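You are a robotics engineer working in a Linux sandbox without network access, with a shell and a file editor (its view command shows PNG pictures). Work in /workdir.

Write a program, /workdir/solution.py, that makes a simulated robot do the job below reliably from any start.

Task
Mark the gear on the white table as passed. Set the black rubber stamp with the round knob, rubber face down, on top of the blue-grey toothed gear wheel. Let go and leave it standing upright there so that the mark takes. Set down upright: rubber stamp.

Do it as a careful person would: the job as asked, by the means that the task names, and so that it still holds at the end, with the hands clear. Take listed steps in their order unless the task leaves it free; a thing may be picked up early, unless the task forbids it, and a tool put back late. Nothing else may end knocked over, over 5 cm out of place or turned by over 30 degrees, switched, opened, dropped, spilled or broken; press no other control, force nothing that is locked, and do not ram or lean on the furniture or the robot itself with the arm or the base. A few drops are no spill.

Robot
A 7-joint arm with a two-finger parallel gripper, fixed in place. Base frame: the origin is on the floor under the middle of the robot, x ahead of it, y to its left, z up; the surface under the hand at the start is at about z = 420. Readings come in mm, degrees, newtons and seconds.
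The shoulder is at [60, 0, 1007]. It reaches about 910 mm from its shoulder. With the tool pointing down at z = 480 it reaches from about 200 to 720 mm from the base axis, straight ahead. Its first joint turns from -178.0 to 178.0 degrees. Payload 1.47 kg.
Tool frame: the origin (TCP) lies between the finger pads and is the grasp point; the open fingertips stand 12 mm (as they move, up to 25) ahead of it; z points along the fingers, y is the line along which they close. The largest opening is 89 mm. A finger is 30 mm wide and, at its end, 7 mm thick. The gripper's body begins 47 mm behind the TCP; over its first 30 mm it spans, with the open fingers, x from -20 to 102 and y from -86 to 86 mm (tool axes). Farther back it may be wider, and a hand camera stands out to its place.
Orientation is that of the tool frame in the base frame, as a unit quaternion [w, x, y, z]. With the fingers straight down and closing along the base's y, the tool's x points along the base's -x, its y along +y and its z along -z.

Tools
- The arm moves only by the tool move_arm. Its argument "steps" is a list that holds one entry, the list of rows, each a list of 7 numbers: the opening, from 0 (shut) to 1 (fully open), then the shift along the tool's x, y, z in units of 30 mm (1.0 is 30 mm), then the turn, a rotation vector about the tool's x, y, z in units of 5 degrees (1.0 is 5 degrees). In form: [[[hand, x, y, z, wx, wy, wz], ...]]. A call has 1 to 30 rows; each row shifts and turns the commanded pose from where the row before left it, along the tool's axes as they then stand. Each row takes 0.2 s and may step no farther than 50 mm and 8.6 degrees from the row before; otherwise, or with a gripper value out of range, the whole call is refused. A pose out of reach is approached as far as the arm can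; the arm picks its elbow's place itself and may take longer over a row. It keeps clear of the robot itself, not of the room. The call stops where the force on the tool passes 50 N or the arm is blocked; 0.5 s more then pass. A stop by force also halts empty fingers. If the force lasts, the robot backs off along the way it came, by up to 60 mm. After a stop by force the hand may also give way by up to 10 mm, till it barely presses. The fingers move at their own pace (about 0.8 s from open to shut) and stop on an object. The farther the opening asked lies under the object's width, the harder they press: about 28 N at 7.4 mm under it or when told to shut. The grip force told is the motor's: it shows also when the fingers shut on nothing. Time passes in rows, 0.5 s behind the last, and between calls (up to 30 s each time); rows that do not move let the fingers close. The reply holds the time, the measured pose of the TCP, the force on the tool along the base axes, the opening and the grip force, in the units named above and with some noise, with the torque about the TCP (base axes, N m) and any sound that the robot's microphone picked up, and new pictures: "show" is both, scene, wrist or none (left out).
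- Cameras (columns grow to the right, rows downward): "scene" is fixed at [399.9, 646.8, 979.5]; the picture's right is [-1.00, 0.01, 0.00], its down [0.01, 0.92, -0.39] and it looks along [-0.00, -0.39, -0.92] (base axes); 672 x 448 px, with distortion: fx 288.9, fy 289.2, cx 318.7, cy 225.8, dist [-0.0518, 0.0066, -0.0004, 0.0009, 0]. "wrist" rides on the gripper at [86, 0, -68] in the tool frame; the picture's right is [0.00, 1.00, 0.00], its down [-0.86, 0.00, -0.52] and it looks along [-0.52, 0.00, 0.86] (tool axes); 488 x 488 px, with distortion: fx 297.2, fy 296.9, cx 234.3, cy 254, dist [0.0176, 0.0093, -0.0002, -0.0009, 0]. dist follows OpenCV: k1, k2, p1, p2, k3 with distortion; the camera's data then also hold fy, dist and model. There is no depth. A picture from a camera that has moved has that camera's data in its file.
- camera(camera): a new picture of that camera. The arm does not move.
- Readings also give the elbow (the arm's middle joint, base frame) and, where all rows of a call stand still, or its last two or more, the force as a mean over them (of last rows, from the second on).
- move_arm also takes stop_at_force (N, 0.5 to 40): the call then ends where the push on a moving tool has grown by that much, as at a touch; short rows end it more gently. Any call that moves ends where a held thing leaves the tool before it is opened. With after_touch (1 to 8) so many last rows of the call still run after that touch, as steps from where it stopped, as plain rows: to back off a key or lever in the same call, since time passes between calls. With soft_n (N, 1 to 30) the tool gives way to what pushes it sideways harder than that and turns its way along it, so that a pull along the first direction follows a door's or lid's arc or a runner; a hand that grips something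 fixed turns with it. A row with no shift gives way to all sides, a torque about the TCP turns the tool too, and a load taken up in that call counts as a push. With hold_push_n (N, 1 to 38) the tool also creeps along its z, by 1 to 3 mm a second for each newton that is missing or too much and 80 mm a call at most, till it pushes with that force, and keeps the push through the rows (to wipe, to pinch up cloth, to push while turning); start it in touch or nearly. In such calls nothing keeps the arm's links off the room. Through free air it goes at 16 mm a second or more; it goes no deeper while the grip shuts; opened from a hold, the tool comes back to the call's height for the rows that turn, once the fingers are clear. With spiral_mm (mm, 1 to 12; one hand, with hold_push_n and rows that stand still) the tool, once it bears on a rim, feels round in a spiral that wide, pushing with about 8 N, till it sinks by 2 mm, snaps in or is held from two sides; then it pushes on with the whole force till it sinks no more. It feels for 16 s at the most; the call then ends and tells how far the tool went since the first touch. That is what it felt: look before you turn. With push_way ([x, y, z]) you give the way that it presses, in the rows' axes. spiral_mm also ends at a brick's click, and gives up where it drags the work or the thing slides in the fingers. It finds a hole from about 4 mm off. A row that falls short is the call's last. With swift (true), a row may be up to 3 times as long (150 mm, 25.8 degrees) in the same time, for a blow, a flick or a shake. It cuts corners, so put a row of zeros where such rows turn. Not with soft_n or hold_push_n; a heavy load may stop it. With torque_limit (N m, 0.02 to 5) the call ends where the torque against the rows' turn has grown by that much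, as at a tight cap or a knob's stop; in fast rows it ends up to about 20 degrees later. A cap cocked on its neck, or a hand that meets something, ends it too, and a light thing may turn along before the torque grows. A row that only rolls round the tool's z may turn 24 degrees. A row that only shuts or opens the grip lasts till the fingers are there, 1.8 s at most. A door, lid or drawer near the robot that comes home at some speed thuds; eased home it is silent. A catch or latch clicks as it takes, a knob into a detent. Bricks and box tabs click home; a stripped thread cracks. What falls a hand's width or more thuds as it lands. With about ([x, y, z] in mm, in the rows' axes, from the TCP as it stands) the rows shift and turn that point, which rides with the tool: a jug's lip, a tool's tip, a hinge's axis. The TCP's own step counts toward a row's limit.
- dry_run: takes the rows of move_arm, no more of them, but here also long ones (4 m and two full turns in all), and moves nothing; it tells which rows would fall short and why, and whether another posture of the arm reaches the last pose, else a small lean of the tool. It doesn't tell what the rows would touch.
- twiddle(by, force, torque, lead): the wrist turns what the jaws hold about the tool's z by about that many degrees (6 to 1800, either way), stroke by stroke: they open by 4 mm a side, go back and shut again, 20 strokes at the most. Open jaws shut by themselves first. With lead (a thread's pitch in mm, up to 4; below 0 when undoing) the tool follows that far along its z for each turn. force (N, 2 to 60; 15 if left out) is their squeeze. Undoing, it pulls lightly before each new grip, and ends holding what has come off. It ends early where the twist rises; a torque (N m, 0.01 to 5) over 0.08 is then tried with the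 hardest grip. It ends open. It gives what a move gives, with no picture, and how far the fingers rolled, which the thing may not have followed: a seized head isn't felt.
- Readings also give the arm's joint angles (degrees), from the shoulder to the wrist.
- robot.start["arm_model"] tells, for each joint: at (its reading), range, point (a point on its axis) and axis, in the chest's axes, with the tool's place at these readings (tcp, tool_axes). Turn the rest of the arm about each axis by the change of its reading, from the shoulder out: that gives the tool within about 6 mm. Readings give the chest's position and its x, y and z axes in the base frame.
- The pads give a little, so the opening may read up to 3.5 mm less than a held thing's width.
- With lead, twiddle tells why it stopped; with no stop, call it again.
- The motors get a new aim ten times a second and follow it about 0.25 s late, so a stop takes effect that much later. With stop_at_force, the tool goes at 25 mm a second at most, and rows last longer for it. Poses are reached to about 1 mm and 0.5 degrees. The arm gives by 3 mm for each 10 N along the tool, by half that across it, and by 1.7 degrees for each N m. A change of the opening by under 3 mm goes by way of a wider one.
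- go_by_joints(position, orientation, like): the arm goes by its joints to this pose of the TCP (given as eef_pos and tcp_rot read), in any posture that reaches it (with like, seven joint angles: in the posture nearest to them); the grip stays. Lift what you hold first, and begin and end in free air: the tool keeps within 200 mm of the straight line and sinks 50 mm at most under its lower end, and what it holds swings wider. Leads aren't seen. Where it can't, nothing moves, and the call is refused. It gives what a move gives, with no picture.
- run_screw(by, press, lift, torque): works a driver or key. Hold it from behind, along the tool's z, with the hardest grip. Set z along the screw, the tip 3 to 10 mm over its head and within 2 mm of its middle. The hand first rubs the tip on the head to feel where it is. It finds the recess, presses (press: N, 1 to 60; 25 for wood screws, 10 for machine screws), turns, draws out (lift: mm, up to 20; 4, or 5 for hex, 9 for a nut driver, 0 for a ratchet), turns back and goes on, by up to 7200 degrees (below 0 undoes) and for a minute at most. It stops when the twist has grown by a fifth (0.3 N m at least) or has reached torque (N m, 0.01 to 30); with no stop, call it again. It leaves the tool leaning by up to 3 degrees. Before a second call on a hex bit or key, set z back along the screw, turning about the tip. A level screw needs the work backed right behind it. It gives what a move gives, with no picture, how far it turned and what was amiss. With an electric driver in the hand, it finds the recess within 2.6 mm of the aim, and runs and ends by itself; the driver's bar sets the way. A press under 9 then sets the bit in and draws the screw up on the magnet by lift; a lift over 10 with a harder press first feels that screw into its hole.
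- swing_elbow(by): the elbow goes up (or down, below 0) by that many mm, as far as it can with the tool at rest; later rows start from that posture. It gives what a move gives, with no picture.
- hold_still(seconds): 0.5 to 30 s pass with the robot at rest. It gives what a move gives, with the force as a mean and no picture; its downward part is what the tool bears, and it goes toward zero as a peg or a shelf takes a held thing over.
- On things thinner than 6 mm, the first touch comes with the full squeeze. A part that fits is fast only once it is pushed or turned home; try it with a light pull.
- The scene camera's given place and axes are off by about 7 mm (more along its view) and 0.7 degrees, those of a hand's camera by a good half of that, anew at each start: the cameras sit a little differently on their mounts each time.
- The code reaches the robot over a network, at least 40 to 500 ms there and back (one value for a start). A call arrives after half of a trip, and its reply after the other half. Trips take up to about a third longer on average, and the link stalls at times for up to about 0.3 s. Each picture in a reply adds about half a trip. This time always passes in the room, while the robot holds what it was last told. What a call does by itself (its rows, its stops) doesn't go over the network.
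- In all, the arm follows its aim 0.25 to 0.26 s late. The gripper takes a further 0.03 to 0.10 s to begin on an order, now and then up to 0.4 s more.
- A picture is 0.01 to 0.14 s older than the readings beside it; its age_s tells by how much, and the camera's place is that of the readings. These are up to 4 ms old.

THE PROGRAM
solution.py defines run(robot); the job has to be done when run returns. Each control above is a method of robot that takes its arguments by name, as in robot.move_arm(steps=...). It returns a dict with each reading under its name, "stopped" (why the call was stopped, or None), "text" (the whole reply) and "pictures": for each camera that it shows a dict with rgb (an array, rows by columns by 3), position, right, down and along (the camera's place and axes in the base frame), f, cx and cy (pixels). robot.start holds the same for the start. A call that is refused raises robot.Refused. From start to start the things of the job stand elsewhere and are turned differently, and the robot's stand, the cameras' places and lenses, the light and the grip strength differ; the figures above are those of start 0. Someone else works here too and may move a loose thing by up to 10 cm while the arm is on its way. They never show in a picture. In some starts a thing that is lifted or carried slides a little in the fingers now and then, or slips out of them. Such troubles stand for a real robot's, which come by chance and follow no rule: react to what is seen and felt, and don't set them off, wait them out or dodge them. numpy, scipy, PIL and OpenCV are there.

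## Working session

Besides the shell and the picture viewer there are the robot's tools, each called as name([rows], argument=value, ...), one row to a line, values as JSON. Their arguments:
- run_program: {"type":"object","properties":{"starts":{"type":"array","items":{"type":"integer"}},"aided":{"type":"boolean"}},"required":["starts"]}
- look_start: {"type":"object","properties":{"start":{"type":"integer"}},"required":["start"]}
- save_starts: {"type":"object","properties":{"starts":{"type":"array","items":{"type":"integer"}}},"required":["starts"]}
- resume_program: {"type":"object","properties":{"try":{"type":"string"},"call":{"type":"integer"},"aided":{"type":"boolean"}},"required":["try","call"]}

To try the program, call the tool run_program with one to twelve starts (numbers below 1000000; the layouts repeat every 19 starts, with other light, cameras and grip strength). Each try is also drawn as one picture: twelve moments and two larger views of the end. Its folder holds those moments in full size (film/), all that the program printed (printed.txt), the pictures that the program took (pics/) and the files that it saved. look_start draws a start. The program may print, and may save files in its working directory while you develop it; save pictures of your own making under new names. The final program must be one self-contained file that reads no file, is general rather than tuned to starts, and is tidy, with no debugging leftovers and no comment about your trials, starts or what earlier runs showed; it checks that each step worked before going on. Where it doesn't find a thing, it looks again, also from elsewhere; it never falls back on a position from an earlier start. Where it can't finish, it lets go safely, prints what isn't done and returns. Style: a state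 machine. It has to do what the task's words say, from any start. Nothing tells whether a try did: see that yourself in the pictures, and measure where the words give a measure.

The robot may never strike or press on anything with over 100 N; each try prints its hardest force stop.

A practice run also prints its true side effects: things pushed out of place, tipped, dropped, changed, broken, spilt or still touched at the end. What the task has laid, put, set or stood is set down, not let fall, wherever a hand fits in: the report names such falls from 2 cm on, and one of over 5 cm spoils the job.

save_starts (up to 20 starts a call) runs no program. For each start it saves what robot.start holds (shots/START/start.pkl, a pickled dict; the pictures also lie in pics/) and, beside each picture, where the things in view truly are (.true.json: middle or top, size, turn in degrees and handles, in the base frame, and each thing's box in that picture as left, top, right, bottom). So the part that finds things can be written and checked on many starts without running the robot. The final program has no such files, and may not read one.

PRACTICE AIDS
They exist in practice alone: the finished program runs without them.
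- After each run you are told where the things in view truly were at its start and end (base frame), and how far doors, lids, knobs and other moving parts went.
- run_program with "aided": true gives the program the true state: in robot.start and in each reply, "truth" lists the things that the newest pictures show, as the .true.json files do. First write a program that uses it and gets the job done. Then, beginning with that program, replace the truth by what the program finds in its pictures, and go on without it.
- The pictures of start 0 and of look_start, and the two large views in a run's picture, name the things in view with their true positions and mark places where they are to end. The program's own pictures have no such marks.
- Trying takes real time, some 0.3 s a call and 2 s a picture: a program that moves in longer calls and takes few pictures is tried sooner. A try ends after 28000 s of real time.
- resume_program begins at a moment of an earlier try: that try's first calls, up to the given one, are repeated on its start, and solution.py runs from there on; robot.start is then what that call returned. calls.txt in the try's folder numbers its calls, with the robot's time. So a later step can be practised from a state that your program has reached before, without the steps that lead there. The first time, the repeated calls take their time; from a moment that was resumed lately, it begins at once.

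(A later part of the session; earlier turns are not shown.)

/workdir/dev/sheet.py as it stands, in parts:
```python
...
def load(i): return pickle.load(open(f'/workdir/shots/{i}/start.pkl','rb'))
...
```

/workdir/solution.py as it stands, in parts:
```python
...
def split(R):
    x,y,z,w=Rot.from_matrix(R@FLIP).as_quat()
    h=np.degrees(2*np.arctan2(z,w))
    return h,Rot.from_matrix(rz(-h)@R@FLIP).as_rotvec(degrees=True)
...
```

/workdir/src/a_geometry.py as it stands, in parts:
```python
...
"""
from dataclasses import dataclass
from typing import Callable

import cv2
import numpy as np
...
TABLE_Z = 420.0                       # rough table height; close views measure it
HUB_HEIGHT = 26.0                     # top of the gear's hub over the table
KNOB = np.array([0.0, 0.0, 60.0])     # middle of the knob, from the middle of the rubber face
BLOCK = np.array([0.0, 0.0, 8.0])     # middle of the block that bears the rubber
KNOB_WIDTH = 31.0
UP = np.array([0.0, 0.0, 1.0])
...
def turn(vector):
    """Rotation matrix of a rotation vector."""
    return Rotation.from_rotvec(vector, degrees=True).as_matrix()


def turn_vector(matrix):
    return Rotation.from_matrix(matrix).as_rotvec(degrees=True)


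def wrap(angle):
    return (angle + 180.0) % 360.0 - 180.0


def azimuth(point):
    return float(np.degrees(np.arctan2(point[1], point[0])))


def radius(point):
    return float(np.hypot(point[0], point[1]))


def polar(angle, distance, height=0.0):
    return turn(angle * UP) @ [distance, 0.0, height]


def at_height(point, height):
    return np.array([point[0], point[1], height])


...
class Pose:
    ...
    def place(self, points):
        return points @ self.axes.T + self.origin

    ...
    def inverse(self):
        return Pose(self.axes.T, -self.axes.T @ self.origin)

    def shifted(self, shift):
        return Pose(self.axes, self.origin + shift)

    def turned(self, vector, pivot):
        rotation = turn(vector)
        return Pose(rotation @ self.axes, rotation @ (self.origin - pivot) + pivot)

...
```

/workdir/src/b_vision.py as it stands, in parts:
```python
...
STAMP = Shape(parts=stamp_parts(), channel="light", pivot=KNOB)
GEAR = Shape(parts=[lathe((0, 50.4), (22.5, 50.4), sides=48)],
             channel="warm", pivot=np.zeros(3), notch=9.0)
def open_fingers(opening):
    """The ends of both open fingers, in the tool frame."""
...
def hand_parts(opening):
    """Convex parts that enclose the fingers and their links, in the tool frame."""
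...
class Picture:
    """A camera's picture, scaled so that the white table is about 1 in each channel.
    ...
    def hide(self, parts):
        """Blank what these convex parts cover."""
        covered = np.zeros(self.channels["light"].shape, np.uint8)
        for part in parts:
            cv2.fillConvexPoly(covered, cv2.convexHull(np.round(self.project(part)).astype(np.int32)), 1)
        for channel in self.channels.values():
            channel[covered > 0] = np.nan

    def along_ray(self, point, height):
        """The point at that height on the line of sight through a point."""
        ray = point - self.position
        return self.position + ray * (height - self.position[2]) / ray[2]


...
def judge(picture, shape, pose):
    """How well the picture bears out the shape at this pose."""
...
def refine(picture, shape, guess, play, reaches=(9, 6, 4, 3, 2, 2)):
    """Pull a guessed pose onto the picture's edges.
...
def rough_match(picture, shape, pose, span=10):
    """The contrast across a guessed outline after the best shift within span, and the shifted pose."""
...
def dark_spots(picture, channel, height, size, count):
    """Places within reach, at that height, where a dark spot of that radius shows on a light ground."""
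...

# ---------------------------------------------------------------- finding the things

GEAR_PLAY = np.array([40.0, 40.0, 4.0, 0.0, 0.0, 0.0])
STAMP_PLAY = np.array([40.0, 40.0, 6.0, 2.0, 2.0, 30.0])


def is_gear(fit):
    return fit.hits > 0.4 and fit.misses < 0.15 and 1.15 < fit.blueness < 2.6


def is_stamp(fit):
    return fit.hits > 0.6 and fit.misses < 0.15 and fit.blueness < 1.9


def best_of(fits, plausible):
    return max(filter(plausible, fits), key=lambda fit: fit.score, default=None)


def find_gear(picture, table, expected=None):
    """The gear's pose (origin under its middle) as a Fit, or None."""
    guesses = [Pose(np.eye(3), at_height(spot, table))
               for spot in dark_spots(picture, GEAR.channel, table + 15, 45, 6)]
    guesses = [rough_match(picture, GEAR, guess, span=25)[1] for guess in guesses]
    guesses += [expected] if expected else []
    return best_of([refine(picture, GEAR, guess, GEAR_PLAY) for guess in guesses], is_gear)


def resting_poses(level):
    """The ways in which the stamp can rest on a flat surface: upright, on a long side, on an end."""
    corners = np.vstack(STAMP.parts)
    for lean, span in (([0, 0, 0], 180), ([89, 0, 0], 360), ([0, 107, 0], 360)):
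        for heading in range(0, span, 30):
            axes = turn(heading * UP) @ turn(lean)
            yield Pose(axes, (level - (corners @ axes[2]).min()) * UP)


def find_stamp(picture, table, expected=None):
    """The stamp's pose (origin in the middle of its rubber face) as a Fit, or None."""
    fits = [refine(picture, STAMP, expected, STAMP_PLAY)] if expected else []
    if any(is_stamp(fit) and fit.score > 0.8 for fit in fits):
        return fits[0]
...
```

View /workdir/dev/m.png

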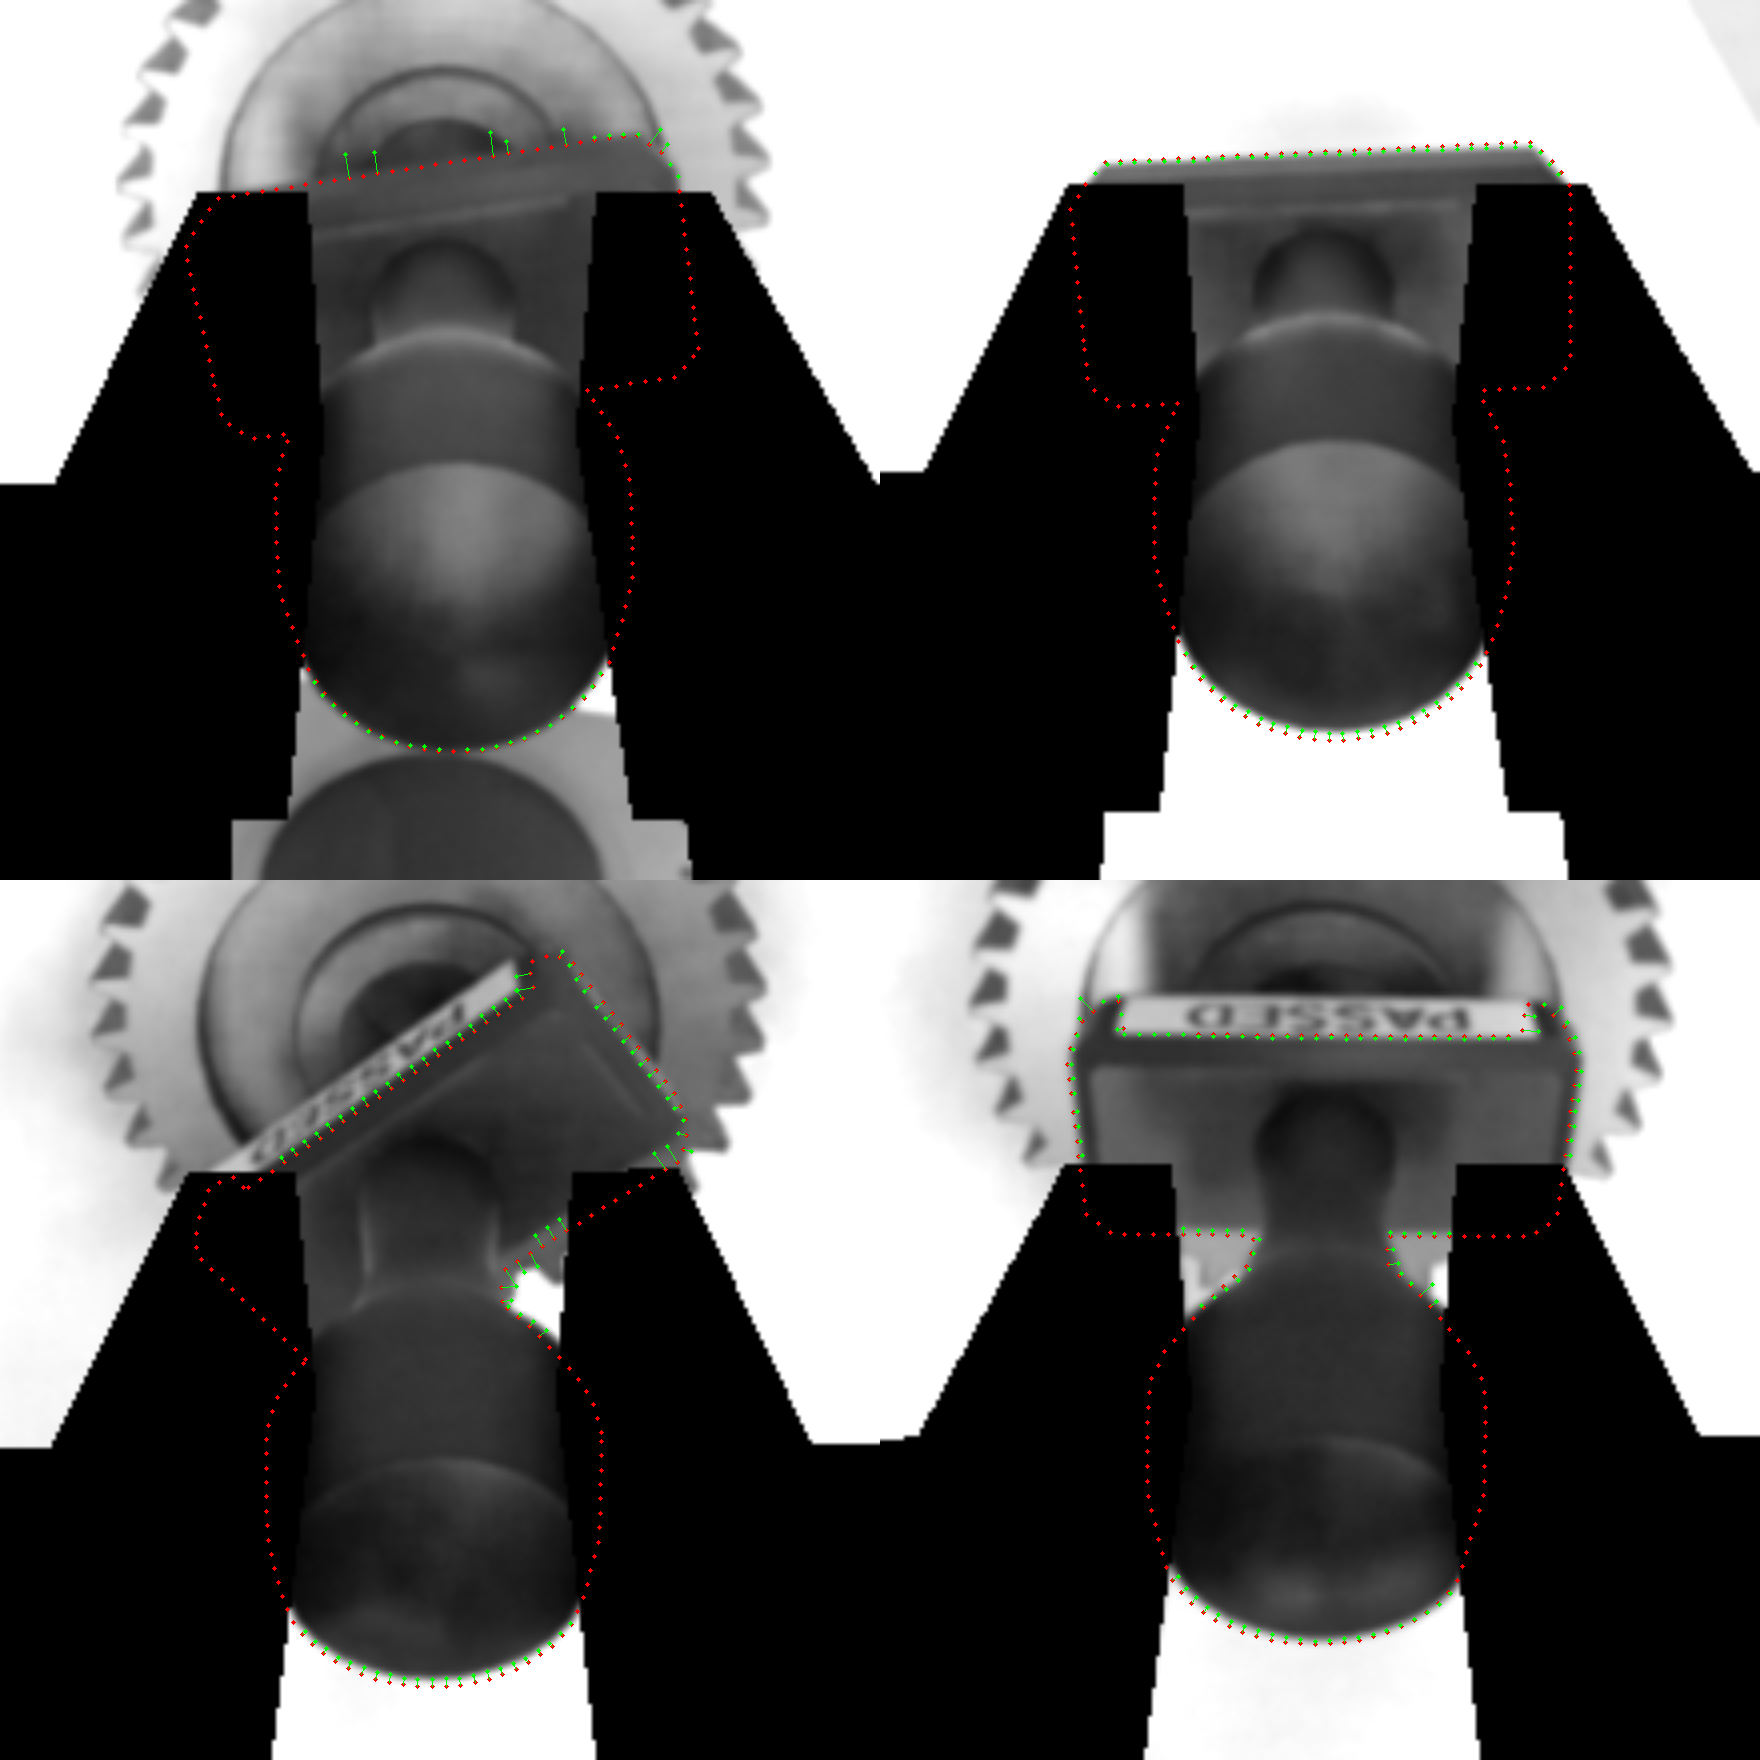

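```bash
cd /workdir && cat > src/c_arm.py <<'E'


# ---------------------------------------------------------------- the arm

FINGERS_DOWN = np.diag([1.0, -1.0, -1.0])
ROW_SHIFT, ROW_TURN, ROWS_PER_CALL = 30.0, 5.0, 30


def attitude(heading, lean=0.0):
    """Tool axes with the camera toward heading, and the fingers leaning that way from straight down."""
    return turn(heading * UP) @ turn([0.0, -lean, 0.0]) @ FINGERS_DOWN


def to_cylinder(pose):
    """A tool pose as azimuth, radius, height, twist from the radial heading, and swing from the vertical."""
    _, _, z, w = Rotation.from_matrix(pose.axes @ FINGERS_DOWN).as_quat()
    heading, angle = np.degrees(2 * np.arctan2(z, w)), azimuth(pose.origin)
    swing = turn_vector(turn(-heading * UP) @ pose.axes @ FINGERS_DOWN)
    return np.array([angle, radius(pose.origin), pose.origin[2], wrap(heading - angle), *swing])


def from_cylinder(values):
    return Pose(turn((values[0] + values[3]) * UP) @ turn(values[4:]) @ FINGERS_DOWN, polar(*values[:3]))


class Arm:
    """Moves the tool on arcs round the robot's column, and keeps the newest readings."""

    def __init__(self, robot):
        self.robot = robot
        self.readings = robot.start
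        self.opening = 1.0

    @property
    def tool(self):
        w, x, y, z = self.readings["tcp_rot"]
        return Pose(Rotation.from_quat([x, y, z, w]).as_matrix(), np.array(self.readings["eef_pos"], float))

    @property
    def width(self):
        return self.readings["grip_width"]

    @property
    def holding(self):
        return self.opening == 0.0 and self.width > 8 and self.readings["gripper_force"] > 8

    def rows(self, goals, step):
        """Rows through the goals, each at most step long. The wrist keeps off the end of its last joint."""
        pose, here = self.tool, to_cylinder(self.tool)
        roll = self.readings["joint angles"][6]
        here[3] = wrap(here[3] + roll) - roll
        rows = []
        for goal in goals:
            way = to_cylinder(goal) - here
            way[0] = wrap(way[0])
            length = np.linalg.norm([np.radians(way[0]) * (here[1] + max(way[1], 0)), way[1], way[2]])
            angle = np.linalg.norm([way[0] + way[3], *way[4:]])
            count = int(max(length / step, angle / 7.5)) + 1
            for _ in range(count):
                here = here + way / count
                change = pose.inverse() @ from_cylinder(here)
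                rows.append([self.opening, *(change.origin / ROW_SHIFT).tolist(),
                             *(turn_vector(change.axes) / ROW_TURN).tolist()])
                pose = pose @ change
        return rows

    def is_at(self, goal):
        error = self.tool.inverse() @ goal
        return np.linalg.norm(error.origin) < 6 and np.linalg.norm(turn_vector(error.axes)) < 3

    def can_reach(self, *goals):
        rows = self.rows(goals, step=150)
        return not self.robot.dry_run(steps=[rows[:ROWS_PER_CALL]]).get("would fall short")

    def move(self, goal, step=35.0, **options):
        """Go to the goal; tells whether the tool got there without a stop."""
        rows = self.rows([goal], step)
        for first in range(0, len(rows), ROWS_PER_CALL):
            self.readings = self.robot.move_arm(steps=[rows[first:first + ROWS_PER_CALL]], show="none", **options)
            if self.readings["stopped"] or "out of reach" in self.readings["text"]:
                break
        return not self.readings["stopped"] and self.is_at(goal)

    def set_opening(self, opening):
        self.opening = opening
        self.readings = self.robot.move_arm(steps=[[[opening] + [0.0] * 6] * 3], show="none")
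E
cat > dev/reach_main.py <<'E'


def run(robot):
    arm=Arm(robot)
    arm.move(Pose(attitude(30),polar(30,500,620)))
    r=robot.camera(camera='wrist'); print(list(r.keys())); print(r['text'][:600])
    def ok(goals):
        rows=arm.rows(goals,150)
        # merge rows so that there are at most 30
        P=[Pose(np.eye(3),np.zeros(3))]
        for w in rows: P.append(P[-1]@Pose(turn(np.array(w[4:])*5),np.array(w[1:4])*30))
        k=int(np.ceil(len(rows)/28)); idx=list(range(0,len(rows),k))+[len(rows)]
        rr=[]
        for a,b in zip(idx,idx[1:]):
            c=P[a].inverse()@P[b]; rr.append([1.0,*(c.origin/30).tolist(),*(turn_vector(c.axes)/5).tolist()])
        d=robot.dry_run(steps=[rr])
        return not d.get('would fall short')
    R=(330,370,420,500,580,660,700,740,780)
    print('radial: lean x r',R)
    for lean in (0,10,20,30,40):
        print(lean,''.join('  #  ' if ok([Pose(attitude(30,lean),polar(30,r,z)) for z in(600,480)]) else '  .  ' for r in R))
    R=(370,460,560,660,735)
    for lean,z in ((50,450),(-25,450),(-40,490),(65,490)):
        print('lean',lean,R)
        for u in (0,45,-45,90,-90,135,-135,170,-170):
            print('%5d'%u,''.join('  #  ' if ok([Pose(attitude(30+u,lean),polar(30,r,zz)) for zz in(560,z)]) else '  .  ' for r in R))
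E
cp solution.py dev/explore_aided.py; cat src/a_geometry.py src/b_vision.py src/c_arm.py dev/reach_main.py > solution.py
```

```text
(no output)
```

run_program(starts=[0], aided=true)

```text
start 0: the program ran to its end; ended at 38 s after 227 calls; force stops 0; side effects: none; picture: runs/007_start0/film.png
truly, at the start (base frame, mm): rubber stamp middle [570.0, 151.0, 459.0], turned 155.0 degrees; drive gear middle [204.0, 651.0, 433.0], turned 159.0 degrees; ink pad middle [637.0, 467.0, 428.0], turned 45.0 degrees
truly, at the end (base frame, mm): rubber stamp middle [570.0, 151.0, 459.0], turned 155.0 degrees; drive gear middle [204.0, 651.0, 433.0], turned 159.0 degrees; ink pad middle [637.0, 467.0, 428.0], turned 45.0 degrees
['stopped', 'text', 'taken', 'truth', 'pictures']
taken
radial: lean x r (330, 370, 420, 500, 580, 660, 700, 740, 780)
0   #    #    #    #    #    #    #    .    .  
10   #    #    #    #    #    #    #    #    .  
20   #    #    #    #    #    #    #    #    .  
30   .    #    #    #    #    #    #    #    #  
40   .    .    #    #    #    #    #    #    #  
lean 50 (370, 460, 560, 660, 735)
    0   .    #    #    #    #  
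   45   #    #    #    #    #  
  -45   .    #    #    #    #  
   90   #    #    #    .    .  
  -90   #    #    #    .    .  
  135   #    #    .    .    .  
 -135   #    #    .    .    .  
  170   #    #    .    .    .  
 -170   #    #    .    .    .  
lean -25 (370, 460, 560, 660, 735)
    0   #    #    #    .    .  
   45   #    #    #    .    .  
  -45   #    #    #    .    .  
   90   #    #    #    #    .  
  -90   #    #    #    #    .  
  135   #    #    #    #    #  
 -135   #    #    #    #    #  
  170   #    #    #    #    #  
 -170   #    #    #    #    #  
lean -40 (370, 460, 560, 660, 735)
    0   #    #    .    .    .  
   45   #    #    #    .    .  
  -45   #    #    #    .    .  
   90   #    #    #    #    .  
  -90   #    #    #    #    .  
  135   .    #    #    #    #  
 -135   #    #    #    #    #  
  170   .    #    #    #    #  
 -170   .    #    #    #    #  
lean 65 (370, 460, 560, 660, 735)
    0   .    #    #    #    #  
   45   #    #    #    #    #  
  -45   .    #    #    #    #  
   90   #    #    #    .    .  
  -90   .    #    #    .    .  
  135   #    #    .    .    .  
 -135   #    .    .    .    .  
  170   #    .    .    .    .  
 -170   #    .    .    .    .
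```

```bash
cd /workdir && python - <<'E'
s=open('src/b_vision.py').read()
a=s.index("# ---------------------------------------------------------------- finding the things")
s=s[:a]+'''# ---------------------------------------------------------------- finding the things

GEAR_PLAY = np.array([40.0, 40.0, 4.0, 0.0, 0.0, 0.0])
STAMP_PLAY = np.array([40.0, 40.0, 6.0, 2.0, 2.0, 30.0])
GRIP_PLAY = np.array([3.0, 3.0, 4.0, 3.0, 3.0, 6.0])
HALF_TURN = Pose(turn(180 * UP), np.zeros(3))
SURE = 0.8                            # a fit with this score ends a search

# How the stamp may rest: its turn from upright, and the height of its lowest point over the table.
PLAIN_RESTS = [([0, 0, 0], 0), ([0, 0, 0], HUB_HEIGHT), ([89, 0, 0], 0), ([0, 107, 0], 0)]
PROPPED_RESTS = [([20, 0, 0], 5), ([0, 20, 0], 0), ([0, 45, 0], 0), ([65, 0, 0], 0),
                 ([110, 0, 0], 0), ([89, 0, 0], 20)]


def is_gear(fit):
    return fit.hits > 0.4 and fit.misses < 0.15 and 1.15 < fit.blueness < 2.6


def is_stamp(fit):
    return fit.hits > 0.6 and fit.misses < 0.15 and fit.blueness < 1.9


def best_of(fits):
    return max(fits, key=lambda fit: fit.score, default=None)


def find_gear(picture, table, expected=None):
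    """The gear's pose (origin under its middle), or None."""
    guesses = [Pose(np.eye(3), at_height(spot, table))
               for spot in dark_spots(picture, GEAR.channel, table + 15, 45, 6)]
    guesses = [rough_match(picture, GEAR, guess, span=25)[1] for guess in guesses]
    guesses += [expected] if expected else []
    best = best_of(filter(is_gear, [refine(picture, GEAR, guess, GEAR_PLAY) for guess in guesses]))
    return best and best.pose


def lowest_point(stamp):
    return stamp.place(np.vstack(STAMP.parts))[:, 2].min()


def stamp_guesses(picture, table, rests):
    """The poses in these rests that best match the picture's dark spots."""
    matches = []
    spots = dark_spots(picture, STAMP.channel, table + 35, 16, 8)
    for lean, height in rests:
        for heading in range(0, 360 if any(lean) else 180, 30):
            rest = Pose(turn(heading * UP) @ turn(lean), np.zeros(3))
            rest = rest.shifted((table + height - lowest_point(rest)) * UP)
            for anchor, spot in product((rest.place(KNOB), rest.place(BLOCK)), spots):
                guess = rest.shifted(picture.along_ray(spot, anchor[2]) - anchor)
                matches.append(rough_match(picture, STAMP, guess))
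    return [guess for _, guess in sorted(matches, key=lambda match: -match[0])[:12]]


def fit_stamp(picture, guess):
    """Fits near a guess, with the label on either side, and with a short and a long reach."""
    fits = [refine(picture, STAMP, guess, STAMP_PLAY), refine(picture, STAMP, guess, STAMP_PLAY, (3, 2, 2))]
    fits.append(refine(picture, STAMP, best_of(fits).pose @ HALF_TURN, STAMP_PLAY, (3, 2, 2)))
    return list(filter(is_stamp, fits))


def find_stamp(picture, table, expected=None):
    """The stamp's pose (origin in the middle of its rubber face), or None."""
    fits = fit_stamp(picture, expected) if expected else []
    for rests in (PLAIN_RESTS, PROPPED_RESTS):
        if fits and best_of(fits).score > SURE:
            break
        for guess in stamp_guesses(picture, table, rests):
            fits += fit_stamp(picture, guess)
    return best_of(fits).pose if fits else None


def follow_held_stamp(picture, expected, closing_axis):
    """The held stamp's pose: the expected one, unless it clearly shows to have slid in the fingers."""
    kept = refine(picture, STAMP, expected, GRIP_PLAY / 4, (2, 2))
    guesses = [expected.turned(angle * closing_axis, expected.place(KNOB)).shifted(-drop * UP)
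               for angle, drop in product(range(-24, 25, 8), (0, 6, 12))]
    slid = best_of([refine(picture, STAMP, guess, GRIP_PLAY, (4, 3, 2, 2)) for guess in guesses])
    return slid.pose if slid.score > kept.score + 0.1 else expected


def camera_error(shot, tool, opening):
    """How far the wrist camera sits from its given place (tool axes), told by the open fingers."""
    fit = refine(Picture(shot, 0.0), open_fingers(opening), tool, np.array([6.0, 6.0, 6.0, 0.0, 0.0, 0.0]))
    return tool.axes.T @ (tool.origin - fit.pose.origin) if fit.score > SURE else None
'''
open('src/b_vision.py','w').write(s)
s=open('src/a_geometry.py').read()
s=s.replace("from dataclasses import dataclass\n","from dataclasses import dataclass\nfrom enum import Enum, auto\nfrom itertools import cycle, islice, product\n")
open('src/a_geometry.py','w').write(s)
E
python - <<'E'
import pickle,json,numpy as np
o=[]
for i in range(59):
    d=pickle.load(open(f'/workdir/shots/{i}/start.pkl','rb')); s=d['pictures']['scene']
    p=np.array(s['position']); a=np.array(s['along']); m=p+a*(420-p[2])/a[2]
    az=lambda v:np.degrees(np.arctan2(v[1],v[0]))
    T={t['name']:t for t in json.load(open(f'/workdir/shots/{i}/pics/000_scene.true.json'))['things']}
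    o.append([az(m),np.hypot(*m[:2]),az(T['rubber stamp']['centre'])-az(m),az(T['drive gear']['centre'])-az(m),az(d['eef_pos'])-az(m)])
print(np.round(o[:19]).astype(int)); print(np.min(o,0).round(),np.max(o,0).round())
E
```

```text
[[  46  570  -31   27  -14]
 [ -43 2797   25   45   -9]
 [  48  821  -18   26   -3]
 [  40  545   14   22  -22]
 [   8 1537   25   43   38]
 [  38  619  -12   38  -32]
 [  23  640  -13   22    2]
 [  18  700   26   54   79]
 [ -35  643   32   71   26]
 [  53 1499  -18   -5   22]
 [  -8 1150    6   23    6]
 [  67  392  -35   -3   14]
 [ -25  345   43   61    7]
 [  27  290   23   37   13]
 [  70  685  -52  -18  -47]
 [  73  517  -43   -4   18]
 [ -66  155   78  118   79]
 [  31  611  -33   24   12]
 [  57  654   -5   22  -14]]
[ -66.  155. -136.  -78.  -83.] [ 151. 2797.   78.  118.   79.]
```

```bash
cd /workdir && python - <<'E'
s=open('src/c_arm.py').read()
a=s.index("    def rows(self, goals, step):"); b=s.index("    def is_at(")
s=s[:a]+'''    def rows(self, goals, step, turn_step):
        """Rows through the goals, on a way that keeps the wrist off the end of its last joint."""
        pose, here = self.tool, to_cylinder(self.tool)
        roll = self.readings["joint angles"][6]
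        here[3] = wrap(here[3] + roll) - roll
        rows = []
        for goal in goals:
            way = to_cylinder(goal) - here
            way[0] = wrap(way[0])
            length = np.linalg.norm([np.radians(way[0]) * (here[1] + max(way[1], 0)), way[1], way[2]])
            angle = np.linalg.norm([way[0] + way[3], *way[4:]])
            count = int(max(length / step, angle / turn_step)) + 1
            for _ in range(count):
                here = here + way / count
                change = pose.inverse() @ from_cylinder(here)
                rows.append([self.opening, *(change.origin / ROW_SHIFT).tolist(),
                             *(turn_vector(change.axes) / ROW_TURN).tolist()])
                pose = pose @ change
        return rows

    def can_reach(self, *goals):
        return not self.robot.dry_run(steps=[self.rows(goals, 100.0, 20.0)]).get("would fall short")

    def move(self, goal, step=35.0, **options):
        """Go to the goal; tells whether the tool got there without a stop."""
        rows = self.rows([goal], step, 7.5)
        for first in range(0, len(rows), ROWS_PER_CALL):
            part = rows[first:first + ROWS_PER_CALL]
            self.readings = self.robot.move_arm(steps=[part], show="none", **options)
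            if self.readings["stopped"] or "out of reach" in self.readings["text"]:
                break
        error = self.tool.inverse() @ goal
        there = np.linalg.norm(error.origin) < 8 and np.linalg.norm(turn_vector(error.axes)) < 4
        return there and not self.readings["stopped"]

    def stay(self, rows=1, show="none"):
        self.readings = self.robot.move_arm(steps=[[[self.opening] + [0.0] * 6] * rows], show=show)

    def set_opening(self, opening):
        self.opening = opening
        self.stay(rows=3)


class Eyes:
    """Takes pictures, and corrects the wrist camera's place by where it sees the open fingers."""

    def __init__(self, arm):
        self.arm = arm
        self.errors = []

    def look(self, camera="wrist"):
        self.arm.stay(show=camera)
        shot, tool = self.arm.readings["pictures"][camera], self.arm.tool
        if camera == "scene":
            return Picture(shot, doubt=12.0)
        error = camera_error(shot, tool, self.arm.width) if self.arm.opening == 1.0 else None
        if error is not None:
            self.errors.append(error)
        if self.errors:
            picture = Picture(shot, doubt=0.0, shift=tool.axes @ np.median(self.errors, axis=0))
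        else:
            picture = Picture(shot, doubt=4.0)
        picture.hide([tool.place(part) for part in hand_parts(self.arm.width)])
        return picture
'''
open('src/c_arm.py','w').write(s)
E
cat > src/d_job.py <<'E'


# ---------------------------------------------------------------- the job

TRAVEL_HEIGHT = 180.0                 # TCP over the table: clear of all things, and good for looking
CLEAR_HEIGHT = 290.0                  # TCP over the table for a wide view, and at the end
CARRY_HEIGHT = 45.0                   # the carried stamp's lowest point over the table
FINGER_HEIGHT = 31.0                  # TCP over the table at which shut fingers still clear it
CENTRED = 8.0                         # the stamp stands flat if it is this near the hub's middle
TOUCH = 3.0
MAX_SETBACKS = 12

# Where to look for things: the camera, and the azimuth to which the hand goes first.
VIEWS = [("wrist", None), ("scene", None), ("wrist", 20), ("wrist", 55), ("scene", None),
         ("wrist", 90), ("wrist", -15), ("wrist", -50)]


class State(Enum):
    SURVEY = auto()
    INSPECT_GEAR = auto()
    INSPECT_STAMP = auto()
    DESCEND = auto()
    GRIP = auto()
    LIFT = auto()
    CARRY = auto()
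    ALIGN = auto()
    SET_DOWN = auto()
    VERIFY = auto()
    WITHDRAW = auto()
    SET_ASIDE = auto()
    RECOVER = auto()
    GIVE_UP = auto()
    END = auto()


class Setback(Exception):
    """A step did not work."""


def lean_for(distance):
    """The outward lean of the fingers with which the arm reaches that far."""
    return float(np.clip((distance - 660) / 4, 0, 30))


def stands_on(stamp, gear):
    foot, knob = stamp.origin - gear.origin, stamp.place(KNOB) - gear.origin
    return max(radius(foot), radius(knob)) < CENTRED and abs(foot[2] - HUB_HEIGHT) < 10


class Job:
    """Each state is the method of its name: it returns the next state, or raises Setback."""

    def __init__(self, robot):
        self.arm = Arm(robot)
        self.eyes = Eyes(self.arm)
        self.views = cycle(VIEWS)
        self.table = TABLE_Z
        self.gear = None              # poses where last seen; None while unknown
        self.stamp = None
        self.held = None              # the stamp's pose in the tool frame, while it is gripped
        self.grip_axes = None
        self.clear_spot = None        # where the stamp stood at first
        self.setbacks = []

    # ---- states

    def survey(self):
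        """Find roughly what is unknown, from one view after another."""
        for camera, angle in islice(self.views, len(VIEWS)):
            if angle is not None:
                self.travel(Pose(attitude(angle, 25), polar(angle, 540, self.table + CLEAR_HEIGHT)))
            picture = self.eyes.look(camera)
            self.gear = self.gear or find_gear(picture, self.table)
            self.stamp = self.stamp or find_stamp(picture, self.table)
            if self.gear and self.stamp:
                return State.INSPECT_GEAR
        raise Setback(f"the {'stamp' if self.gear else 'gear'} is nowhere to be seen")

    def inspect_gear(self):
        self.hover(self.gear.origin)
        self.gear = find_gear(self.eyes.look(), self.table, self.gear)
        if not self.gear:
            raise Setback("the gear is not where it was seen")
        self.table = self.gear.origin[2]
        return State.INSPECT_STAMP

    def inspect_stamp(self):
        """See how the stamp rests, and choose a grip that the arm can reach."""
        self.hover(self.stamp.place(KNOB))
        self.see_stamp()
        if self.clear_spot is None:
            self.clear_spot = self.stamp.origin
        for self.grip_axes in self.possible_grips():
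            if self.arm.can_reach(self.grip_pose(110), self.grip_pose(0)):
                return State.DESCEND
        raise Setback("the stamp is out of reach")

    def descend(self):
        """Bring the open fingers round the knob, looking again on the way."""
        self.go(self.grip_pose(110))
        for clearance in (55, 0, 0, 0):
            self.go(self.grip_pose(clearance), step=10, stop_at_force=2 * TOUCH)
            self.see_stamp()
            error = np.linalg.norm(self.grip_pose(clearance).origin - self.arm.tool.origin)
            if error > 15:
                raise Setback("the stamp has moved")
            if clearance == 0 and error < 4:
                return State.GRIP
        raise Setback("the fingers do not settle round the knob")

    def grip(self):
        self.arm.set_opening(0.0)
        if not self.arm.holding or abs(self.arm.width - KNOB_WIDTH) > 4:
            raise Setback("the fingers did not close on the knob")
        held = self.arm.tool.inverse() @ self.stamp
        self.held = held.shifted([0.0, -held.place(KNOB)[1], 0.0])
        return State.LIFT

    def lift(self):
        """Raise the stamp just over the other things; go on to the gear if this grip allows it."""
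        rise = max(self.table + CARRY_HEIGHT - lowest_point(self.carried), 0.0)
        self.go(self.arm.tool.shifted(rise * UP), step=12)
        if self.gear and -15 < self.held_lean < 45 and self.arm.can_reach(*self.way_down(self.gear.origin)):
            return State.CARRY
        return State.SET_ASIDE

    def carry(self):
        self.go(self.bearing(self.gear.origin, CARRY_HEIGHT), step=16)
        return State.ALIGN

    def align(self):
        """Centre the rubber face over the hub, as the camera sees both now."""
        for _ in range(6):
            self.see_gear_and_held_stamp()
            offset = radius(self.carried.origin - self.gear.origin)
            if offset < 2.5 and self.carried.tilt < 3:
                return State.SET_DOWN
            self.go(self.bearing(self.gear.origin, CARRY_HEIGHT), step=16)
        raise Setback("the stamp does not settle over the hub")

    def set_down(self):
        self.touch_down(HUB_HEIGHT)
        self.see_gear_and_held_stamp()
        if radius(self.carried.origin - self.gear.origin) > CENTRED - 2:
            raise Setback("the stamp is off the hub's middle")
        self.let_go()
        return State.VERIFY

    def verify(self):
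        """With the hand clear, see that the stamp stays upright on the hub."""
        spot = self.gear.origin
        for back in (0, 70):
            self.hover(polar(azimuth(spot), radius(spot) - back))
            self.arm.stay(rows=5)
            picture = self.eyes.look()
            gear, stamp = find_gear(picture, self.table, self.gear), find_stamp(picture, self.table, self.stamp)
            if gear and stamp and stands_on(stamp, gear):
                return State.WITHDRAW
        self.gear, self.stamp = gear, stamp
        raise Setback("the stamp is not seen upright on the hub")

    def withdraw(self):
        self.arm.move(Pose(self.arm.tool.axes, at_height(self.arm.tool.origin, self.table + CLEAR_HEIGHT)))
        print("Done: the stamp stands upright on the gear.")
        return State.END

    def set_aside(self):
        """Put the stamp on the table, to grip it anew: upright if this grip allows it."""
        self.go(next((way[0] for way in self.ways_aside() if self.arm.can_reach(*way)), self.arm.tool), step=16)
        self.touch_down(0.0)
        self.let_go()
        return State.INSPECT_GEAR if self.gear else State.SURVEY

    def recover(self):
        """Go on from what the hand holds and what is still known."""
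        self.arm.stay(rows=2)
        if self.held and self.arm.holding:
            return State.LIFT
        self.let_go()
        return State.INSPECT_GEAR if self.gear and self.stamp and self.gear_in_doubt else (
            State.INSPECT_STAMP if self.gear and self.stamp else State.SURVEY)

    def give_up(self):
        print("Not done: the stamp could not be seen to stand upright on the gear.")
        if self.held and self.arm.holding:
            self.feel_down(-10.0)
        self.let_go()
        return State.END

    # ---- motions

    def go(self, goal, **options):
        arrived = self.arm.move(goal, **options)
        self.check_grip()
        if not arrived:
            raise Setback(self.arm.readings["stopped"] or "the arm does not reach that far")

    def rise(self):
        tool = self.arm.tool
        if tool.origin[2] < self.table + TRAVEL_HEIGHT - 15:
            self.go(Pose(tool.axes, at_height(tool.origin, self.table + TRAVEL_HEIGHT)), step=20)

    def travel(self, goal):
        self.rise()
        self.go(goal)

    def hover(self, point):
        angle, distance = azimuth(point), np.clip(radius(point), 350, 780)
        self.travel(Pose(attitude(angle, lean_for(distance)), polar(angle, distance, self.table + TRAVEL_HEIGHT)))

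    def feel_down(self, height):
        """Lower the held stamp toward that height over the table, as far as the first touch."""
        drop = lowest_point(self.carried) - self.table - height
        self.arm.move(self.arm.tool.shifted(-drop * UP), step=2, stop_at_force=TOUCH)

    def touch_down(self, height):
        self.feel_down(height - 10)
        self.check_grip()
        if not self.arm.readings["stopped"] or lowest_point(self.carried) > self.table + height + 12:
            raise Setback("the stamp does not touch down where it should")

    def let_go(self):
        if self.held:
            self.stamp, self.held = self.carried, None
        self.arm.set_opening(1.0)
        if self.arm.width < 80:
            raise Setback("the fingers do not open")
        self.rise()

    # ---- senses

    def check_grip(self):
        if self.held and not self.arm.holding:
            raise Setback("the stamp has slipped out of the fingers")

    def see_stamp(self):
        self.stamp = find_stamp(self.eyes.look(), self.table, self.stamp)
        if not self.stamp:
            raise Setback("the stamp is not where it was seen")

    def see_gear_and_held_stamp(self):
        picture, tool = self.eyes.look(), self.arm.tool
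        self.check_grip()
        self.held = tool.inverse() @ follow_held_stamp(picture, self.carried, tool.axes[:, 1])
        self.gear = find_gear(picture, self.table, self.gear)
        if not self.gear:
            self.gear = find_gear(self.eyes.look("scene"), self.table)
            raise Setback("the gear is not under the stamp")

    # ---- poses

    @property
    def carried(self):
        return self.arm.tool @ self.held

    @property
    def held_lean(self):
        """The lean of the fingers at which the held stamp is upright."""
        return np.degrees(np.arctan2(self.held.axes[0, 2], -self.held.axes[2, 2]))

    def possible_grips(self):
        """Tool axes for gripping the knob, the better ones first."""
        knob, tilt = self.stamp.place(KNOB), self.stamp.tilt
        lean = lean_for(max(radius(knob), radius(self.gear.origin) + 35))
        if tilt > 35:
            toward_foot = azimuth(self.stamp.origin - knob)
            yield attitude(toward_foot, 0.56 * tilt)
            yield attitude(toward_foot + 180, -25)
            yield attitude(toward_foot, 0)
            yield attitude(toward_foot + 180, lean)
        for more in (0, 10, 20):
            yield attitude(azimuth(knob), lean + more)

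    def grip_pose(self, clearance):
        """The tool at the knob, drawn back as far as the table demands, and raised by clearance."""
        knob = self.stamp.place(KNOB)
        back = UP - self.grip_axes[:, 2]
        rise = max(2.0, self.table + FINGER_HEIGHT - knob[2])
        return Pose(self.grip_axes, knob + back * rise / back[2] + clearance * UP)

    def bearing(self, spot, height, twist=0.0):
        """The tool pose that holds the stamp upright at that height over a spot of the table."""
        up = self.held.axes[:, 2]
        ahead = np.cross([0.0, -1.0, 0.0], up)
        ahead /= np.linalg.norm(ahead)
        axes = turn((azimuth(spot) + twist) * UP) @ np.array([ahead, np.cross(up, ahead), up])
        return Pose(axes, at_height(spot, self.table + height) - axes @ self.held.origin)

    def way_down(self, spot, height=HUB_HEIGHT, twist=0.0):
        return [self.bearing(spot, CARRY_HEIGHT, twist), self.bearing(spot, height - 10, twist)]

    def ways_aside(self):
        """Ways to stand the held stamp on the clear spot; failing these, to lay it nearer and turned."""
        if -52 < self.held_lean < 85:
            for twist in (0, 45, -45, 90, -90, 135, -135):
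                yield self.way_down(self.clear_spot, 0.0, twist)
        tool = self.arm.tool
        for angle in (90, -90):
            turned = tool.turned(angle * UP, tool.origin).shifted(polar(azimuth(tool.origin), -60))
            yield [turned, turned.shifted(-(CARRY_HEIGHT + 10) * UP)]


def run(robot):
    job, state, setbacks = Job(robot), State.SURVEY, 0
    while state is not State.END:
        try:
            state = getattr(job, state.name.lower())()
        except (Setback, robot.Refused) as reason:
            print(f"{state.name}: {reason}")
            setbacks += 1
            if state is State.GIVE_UP:
                state = State.END
            else:
                state = State.RECOVER if setbacks <= MAX_SETBACKS else State.GIVE_UP
E
python - <<'E'
s=open('/workdir/src/d_job.py').read()
s=s.replace('''        return State.INSPECT_GEAR if self.gear and self.stamp and self.gear_in_doubt else (
            State.INSPECT_STAMP if self.gear and self.stamp else State.SURVEY)
''','''        return State.INSPECT_STAMP if self.gear and self.stamp else State.SURVEY
''').replace("        self.setbacks = []\n","")
open('/workdir/src/d_job.py','w').write(s)
E
cat > dev/wrap.py <<'E'


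# ================= development wrapper =================
import pickle, time
_run = run
_LOG = []
_STATE = ['']
_FITS = []


class _Robot:
    def __init__(s, r):
        s.r = r; s.start = r.start; s.Refused = r.Refused
        _LOG.append(dict(r.start, state='start'))

    def dry_run(s, **k):
        d = s.r.dry_run(**k)
        if d.get('would fall short'): _p('   dry: short')
        return d

    def move_arm(s, **k):
        r = s.r.move_arm(**k)
        _LOG.append(dict(r, state=_STATE[0]))
        T = {t['name']: t for t in r.get('truth', [])}; t = T.get('rubber stamp'); g = T.get('drive gear')
        _p('  ', r['clock'], len(k['steps'][0]), k.get('show', '')[:1], np.round(r['eef_pos']).astype(int), 'w', r['grip_width'], r['gripper_force'], 'F', r['contact_force'],
           'q', np.round(r['joint angles']).astype(int), t and ('S', t['centre'], t['yaw'], t['tilt']) or '', g and ('G', g['centre']) or '', (r['stopped'] or '')[:60], 'SHORT' if 'out of reach' in r['text'] else '',
           [l for l in r['text'].split('\n') if 'sound' in l or 'heard' in l] or '')
        return r


def _p(*a):
    print(*a, file=_TRACE, flush=True)


def _spy(name, shape, dz):
    f = globals()[name]
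    def g(picture, *a):
        t = time.time(); pose = f(picture, *a); t = time.time() - t
        if pose is None: _p('      ', name, None, '%.1fs' % t)
        else:
            j = judge(picture, shape, pose)
            _p('      ', name, pose.place(np.array([0, 0, dz])).round(1), 'yaw %.0f tilt %.1f h%.2f m%.2f b%.2f %.1fs' % (azimuth(pose.axes[:, 0]), pose.tilt, j.hits, j.misses, j.blueness, t),
               'SLID' if name.startswith('follow') and pose is not a[0] else '')
        _LOG[-1].setdefault('fits', []).append((name, None if pose is None else (pose.axes, pose.origin), picture.position, [(x.axes, x.origin) if isinstance(x, Pose) else x for x in a]))
        return pose
    globals()[name] = g


def _state(name):
    f = getattr(Job, name)
    def g(self):
        _STATE[0] = name; _p(name.upper())
        try: return f(self)
        except Exception as e: _p('!!', repr(e)); raise
    setattr(Job, name, g)


def run(robot):
    global _TRACE
    _TRACE = open('trace.txt', 'w'); np.set_printoptions(suppress=True)
    _spy('find_gear', GEAR, 13); _spy('find_stamp', STAMP, 39); _spy('follow_held_stamp', STAMP, 39)
    for s in State:
        if s is not State.END: _state(s.name.lower())
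    try:
        globals().get('_dev_run', _run)(_Robot(robot))
    finally:
        pickle.dump(_LOG, open('log.pkl', 'wb'))
E
cat > build.sh <<'E'
#!/bin/bash
# build.sh [extra dev files]: concatenates the sources into solution.py
cd /workdir && cat src/a_geometry.py src/b_vision.py src/c_arm.py src/d_job.py "$@" > solution.py && python -c "import ast;ast.parse(open('solution.py').read())" && wc -l solution.py
E
chmod +x build.sh && ./build.sh dev/wrap.py
```

```text
910 solution.py
```

run_program(starts=[13,14,15], aided=true)

```text
start 13: the program ran to its end; ended at 39 s after 24 calls; force stops 0; side effects: none; picture: runs/008_start13/film.png
truly, at the start (base frame, mm): rubber stamp middle [318.0, 379.0, 459.0], turned -168.0 degrees; drive gear middle [297.0, 604.0, 433.0], turned 40.0 degrees; ink pad middle [622.0, 523.0, 428.0], turned 45.0 degrees
truly, at the end (base frame, mm): rubber stamp middle [294.0, 601.0, 485.0], turned -160.0 degrees; drive gear middle [297.0, 604.0, 433.0], turned 40.0 degrees
Done: the stamp stands upright on the gear.

start 14: the program ran to its end; ended at 48 s after 27 calls; force stops 0; side effects: none; picture: runs/008_start14/film.png
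truly, at the start (base frame, mm): rubber stamp middle [689.0, 225.0, 459.0], turned -112.0 degrees; drive gear middle [342.0, 445.0, 433.0], turned -10.0 degrees
truly, at the end (base frame, mm): rubber stamp middle [340.0, 444.0, 485.0], turned -77.0 degrees; drive gear middle [342.0, 445.0, 433.0], turned -10.0 degrees; ink pad middle [639.0, 422.0, 428.0], turned 45.0 degrees
Done: the stamp stands upright on the gear.

start 15: the program ran to its end; ended at 48 s after 24 calls; force stops 0; side effects: none; picture: runs/008_start15/film.png
truly, at the start (base frame, mm): rubber stamp middle [491.0, 278.0, 459.0], turned -155.0 degrees; drive gear middle [219.0, 578.0, 433.0], turned -80.0 degrees
truly, at the end (base frame, mm): rubber stamp middle [220.0, 575.0, 485.0], turned -115.0 degrees; drive gear middle [219.0, 578.0, 433.0], turned -80.0 degrees
Done: the stamp stands upright on the gear.
```

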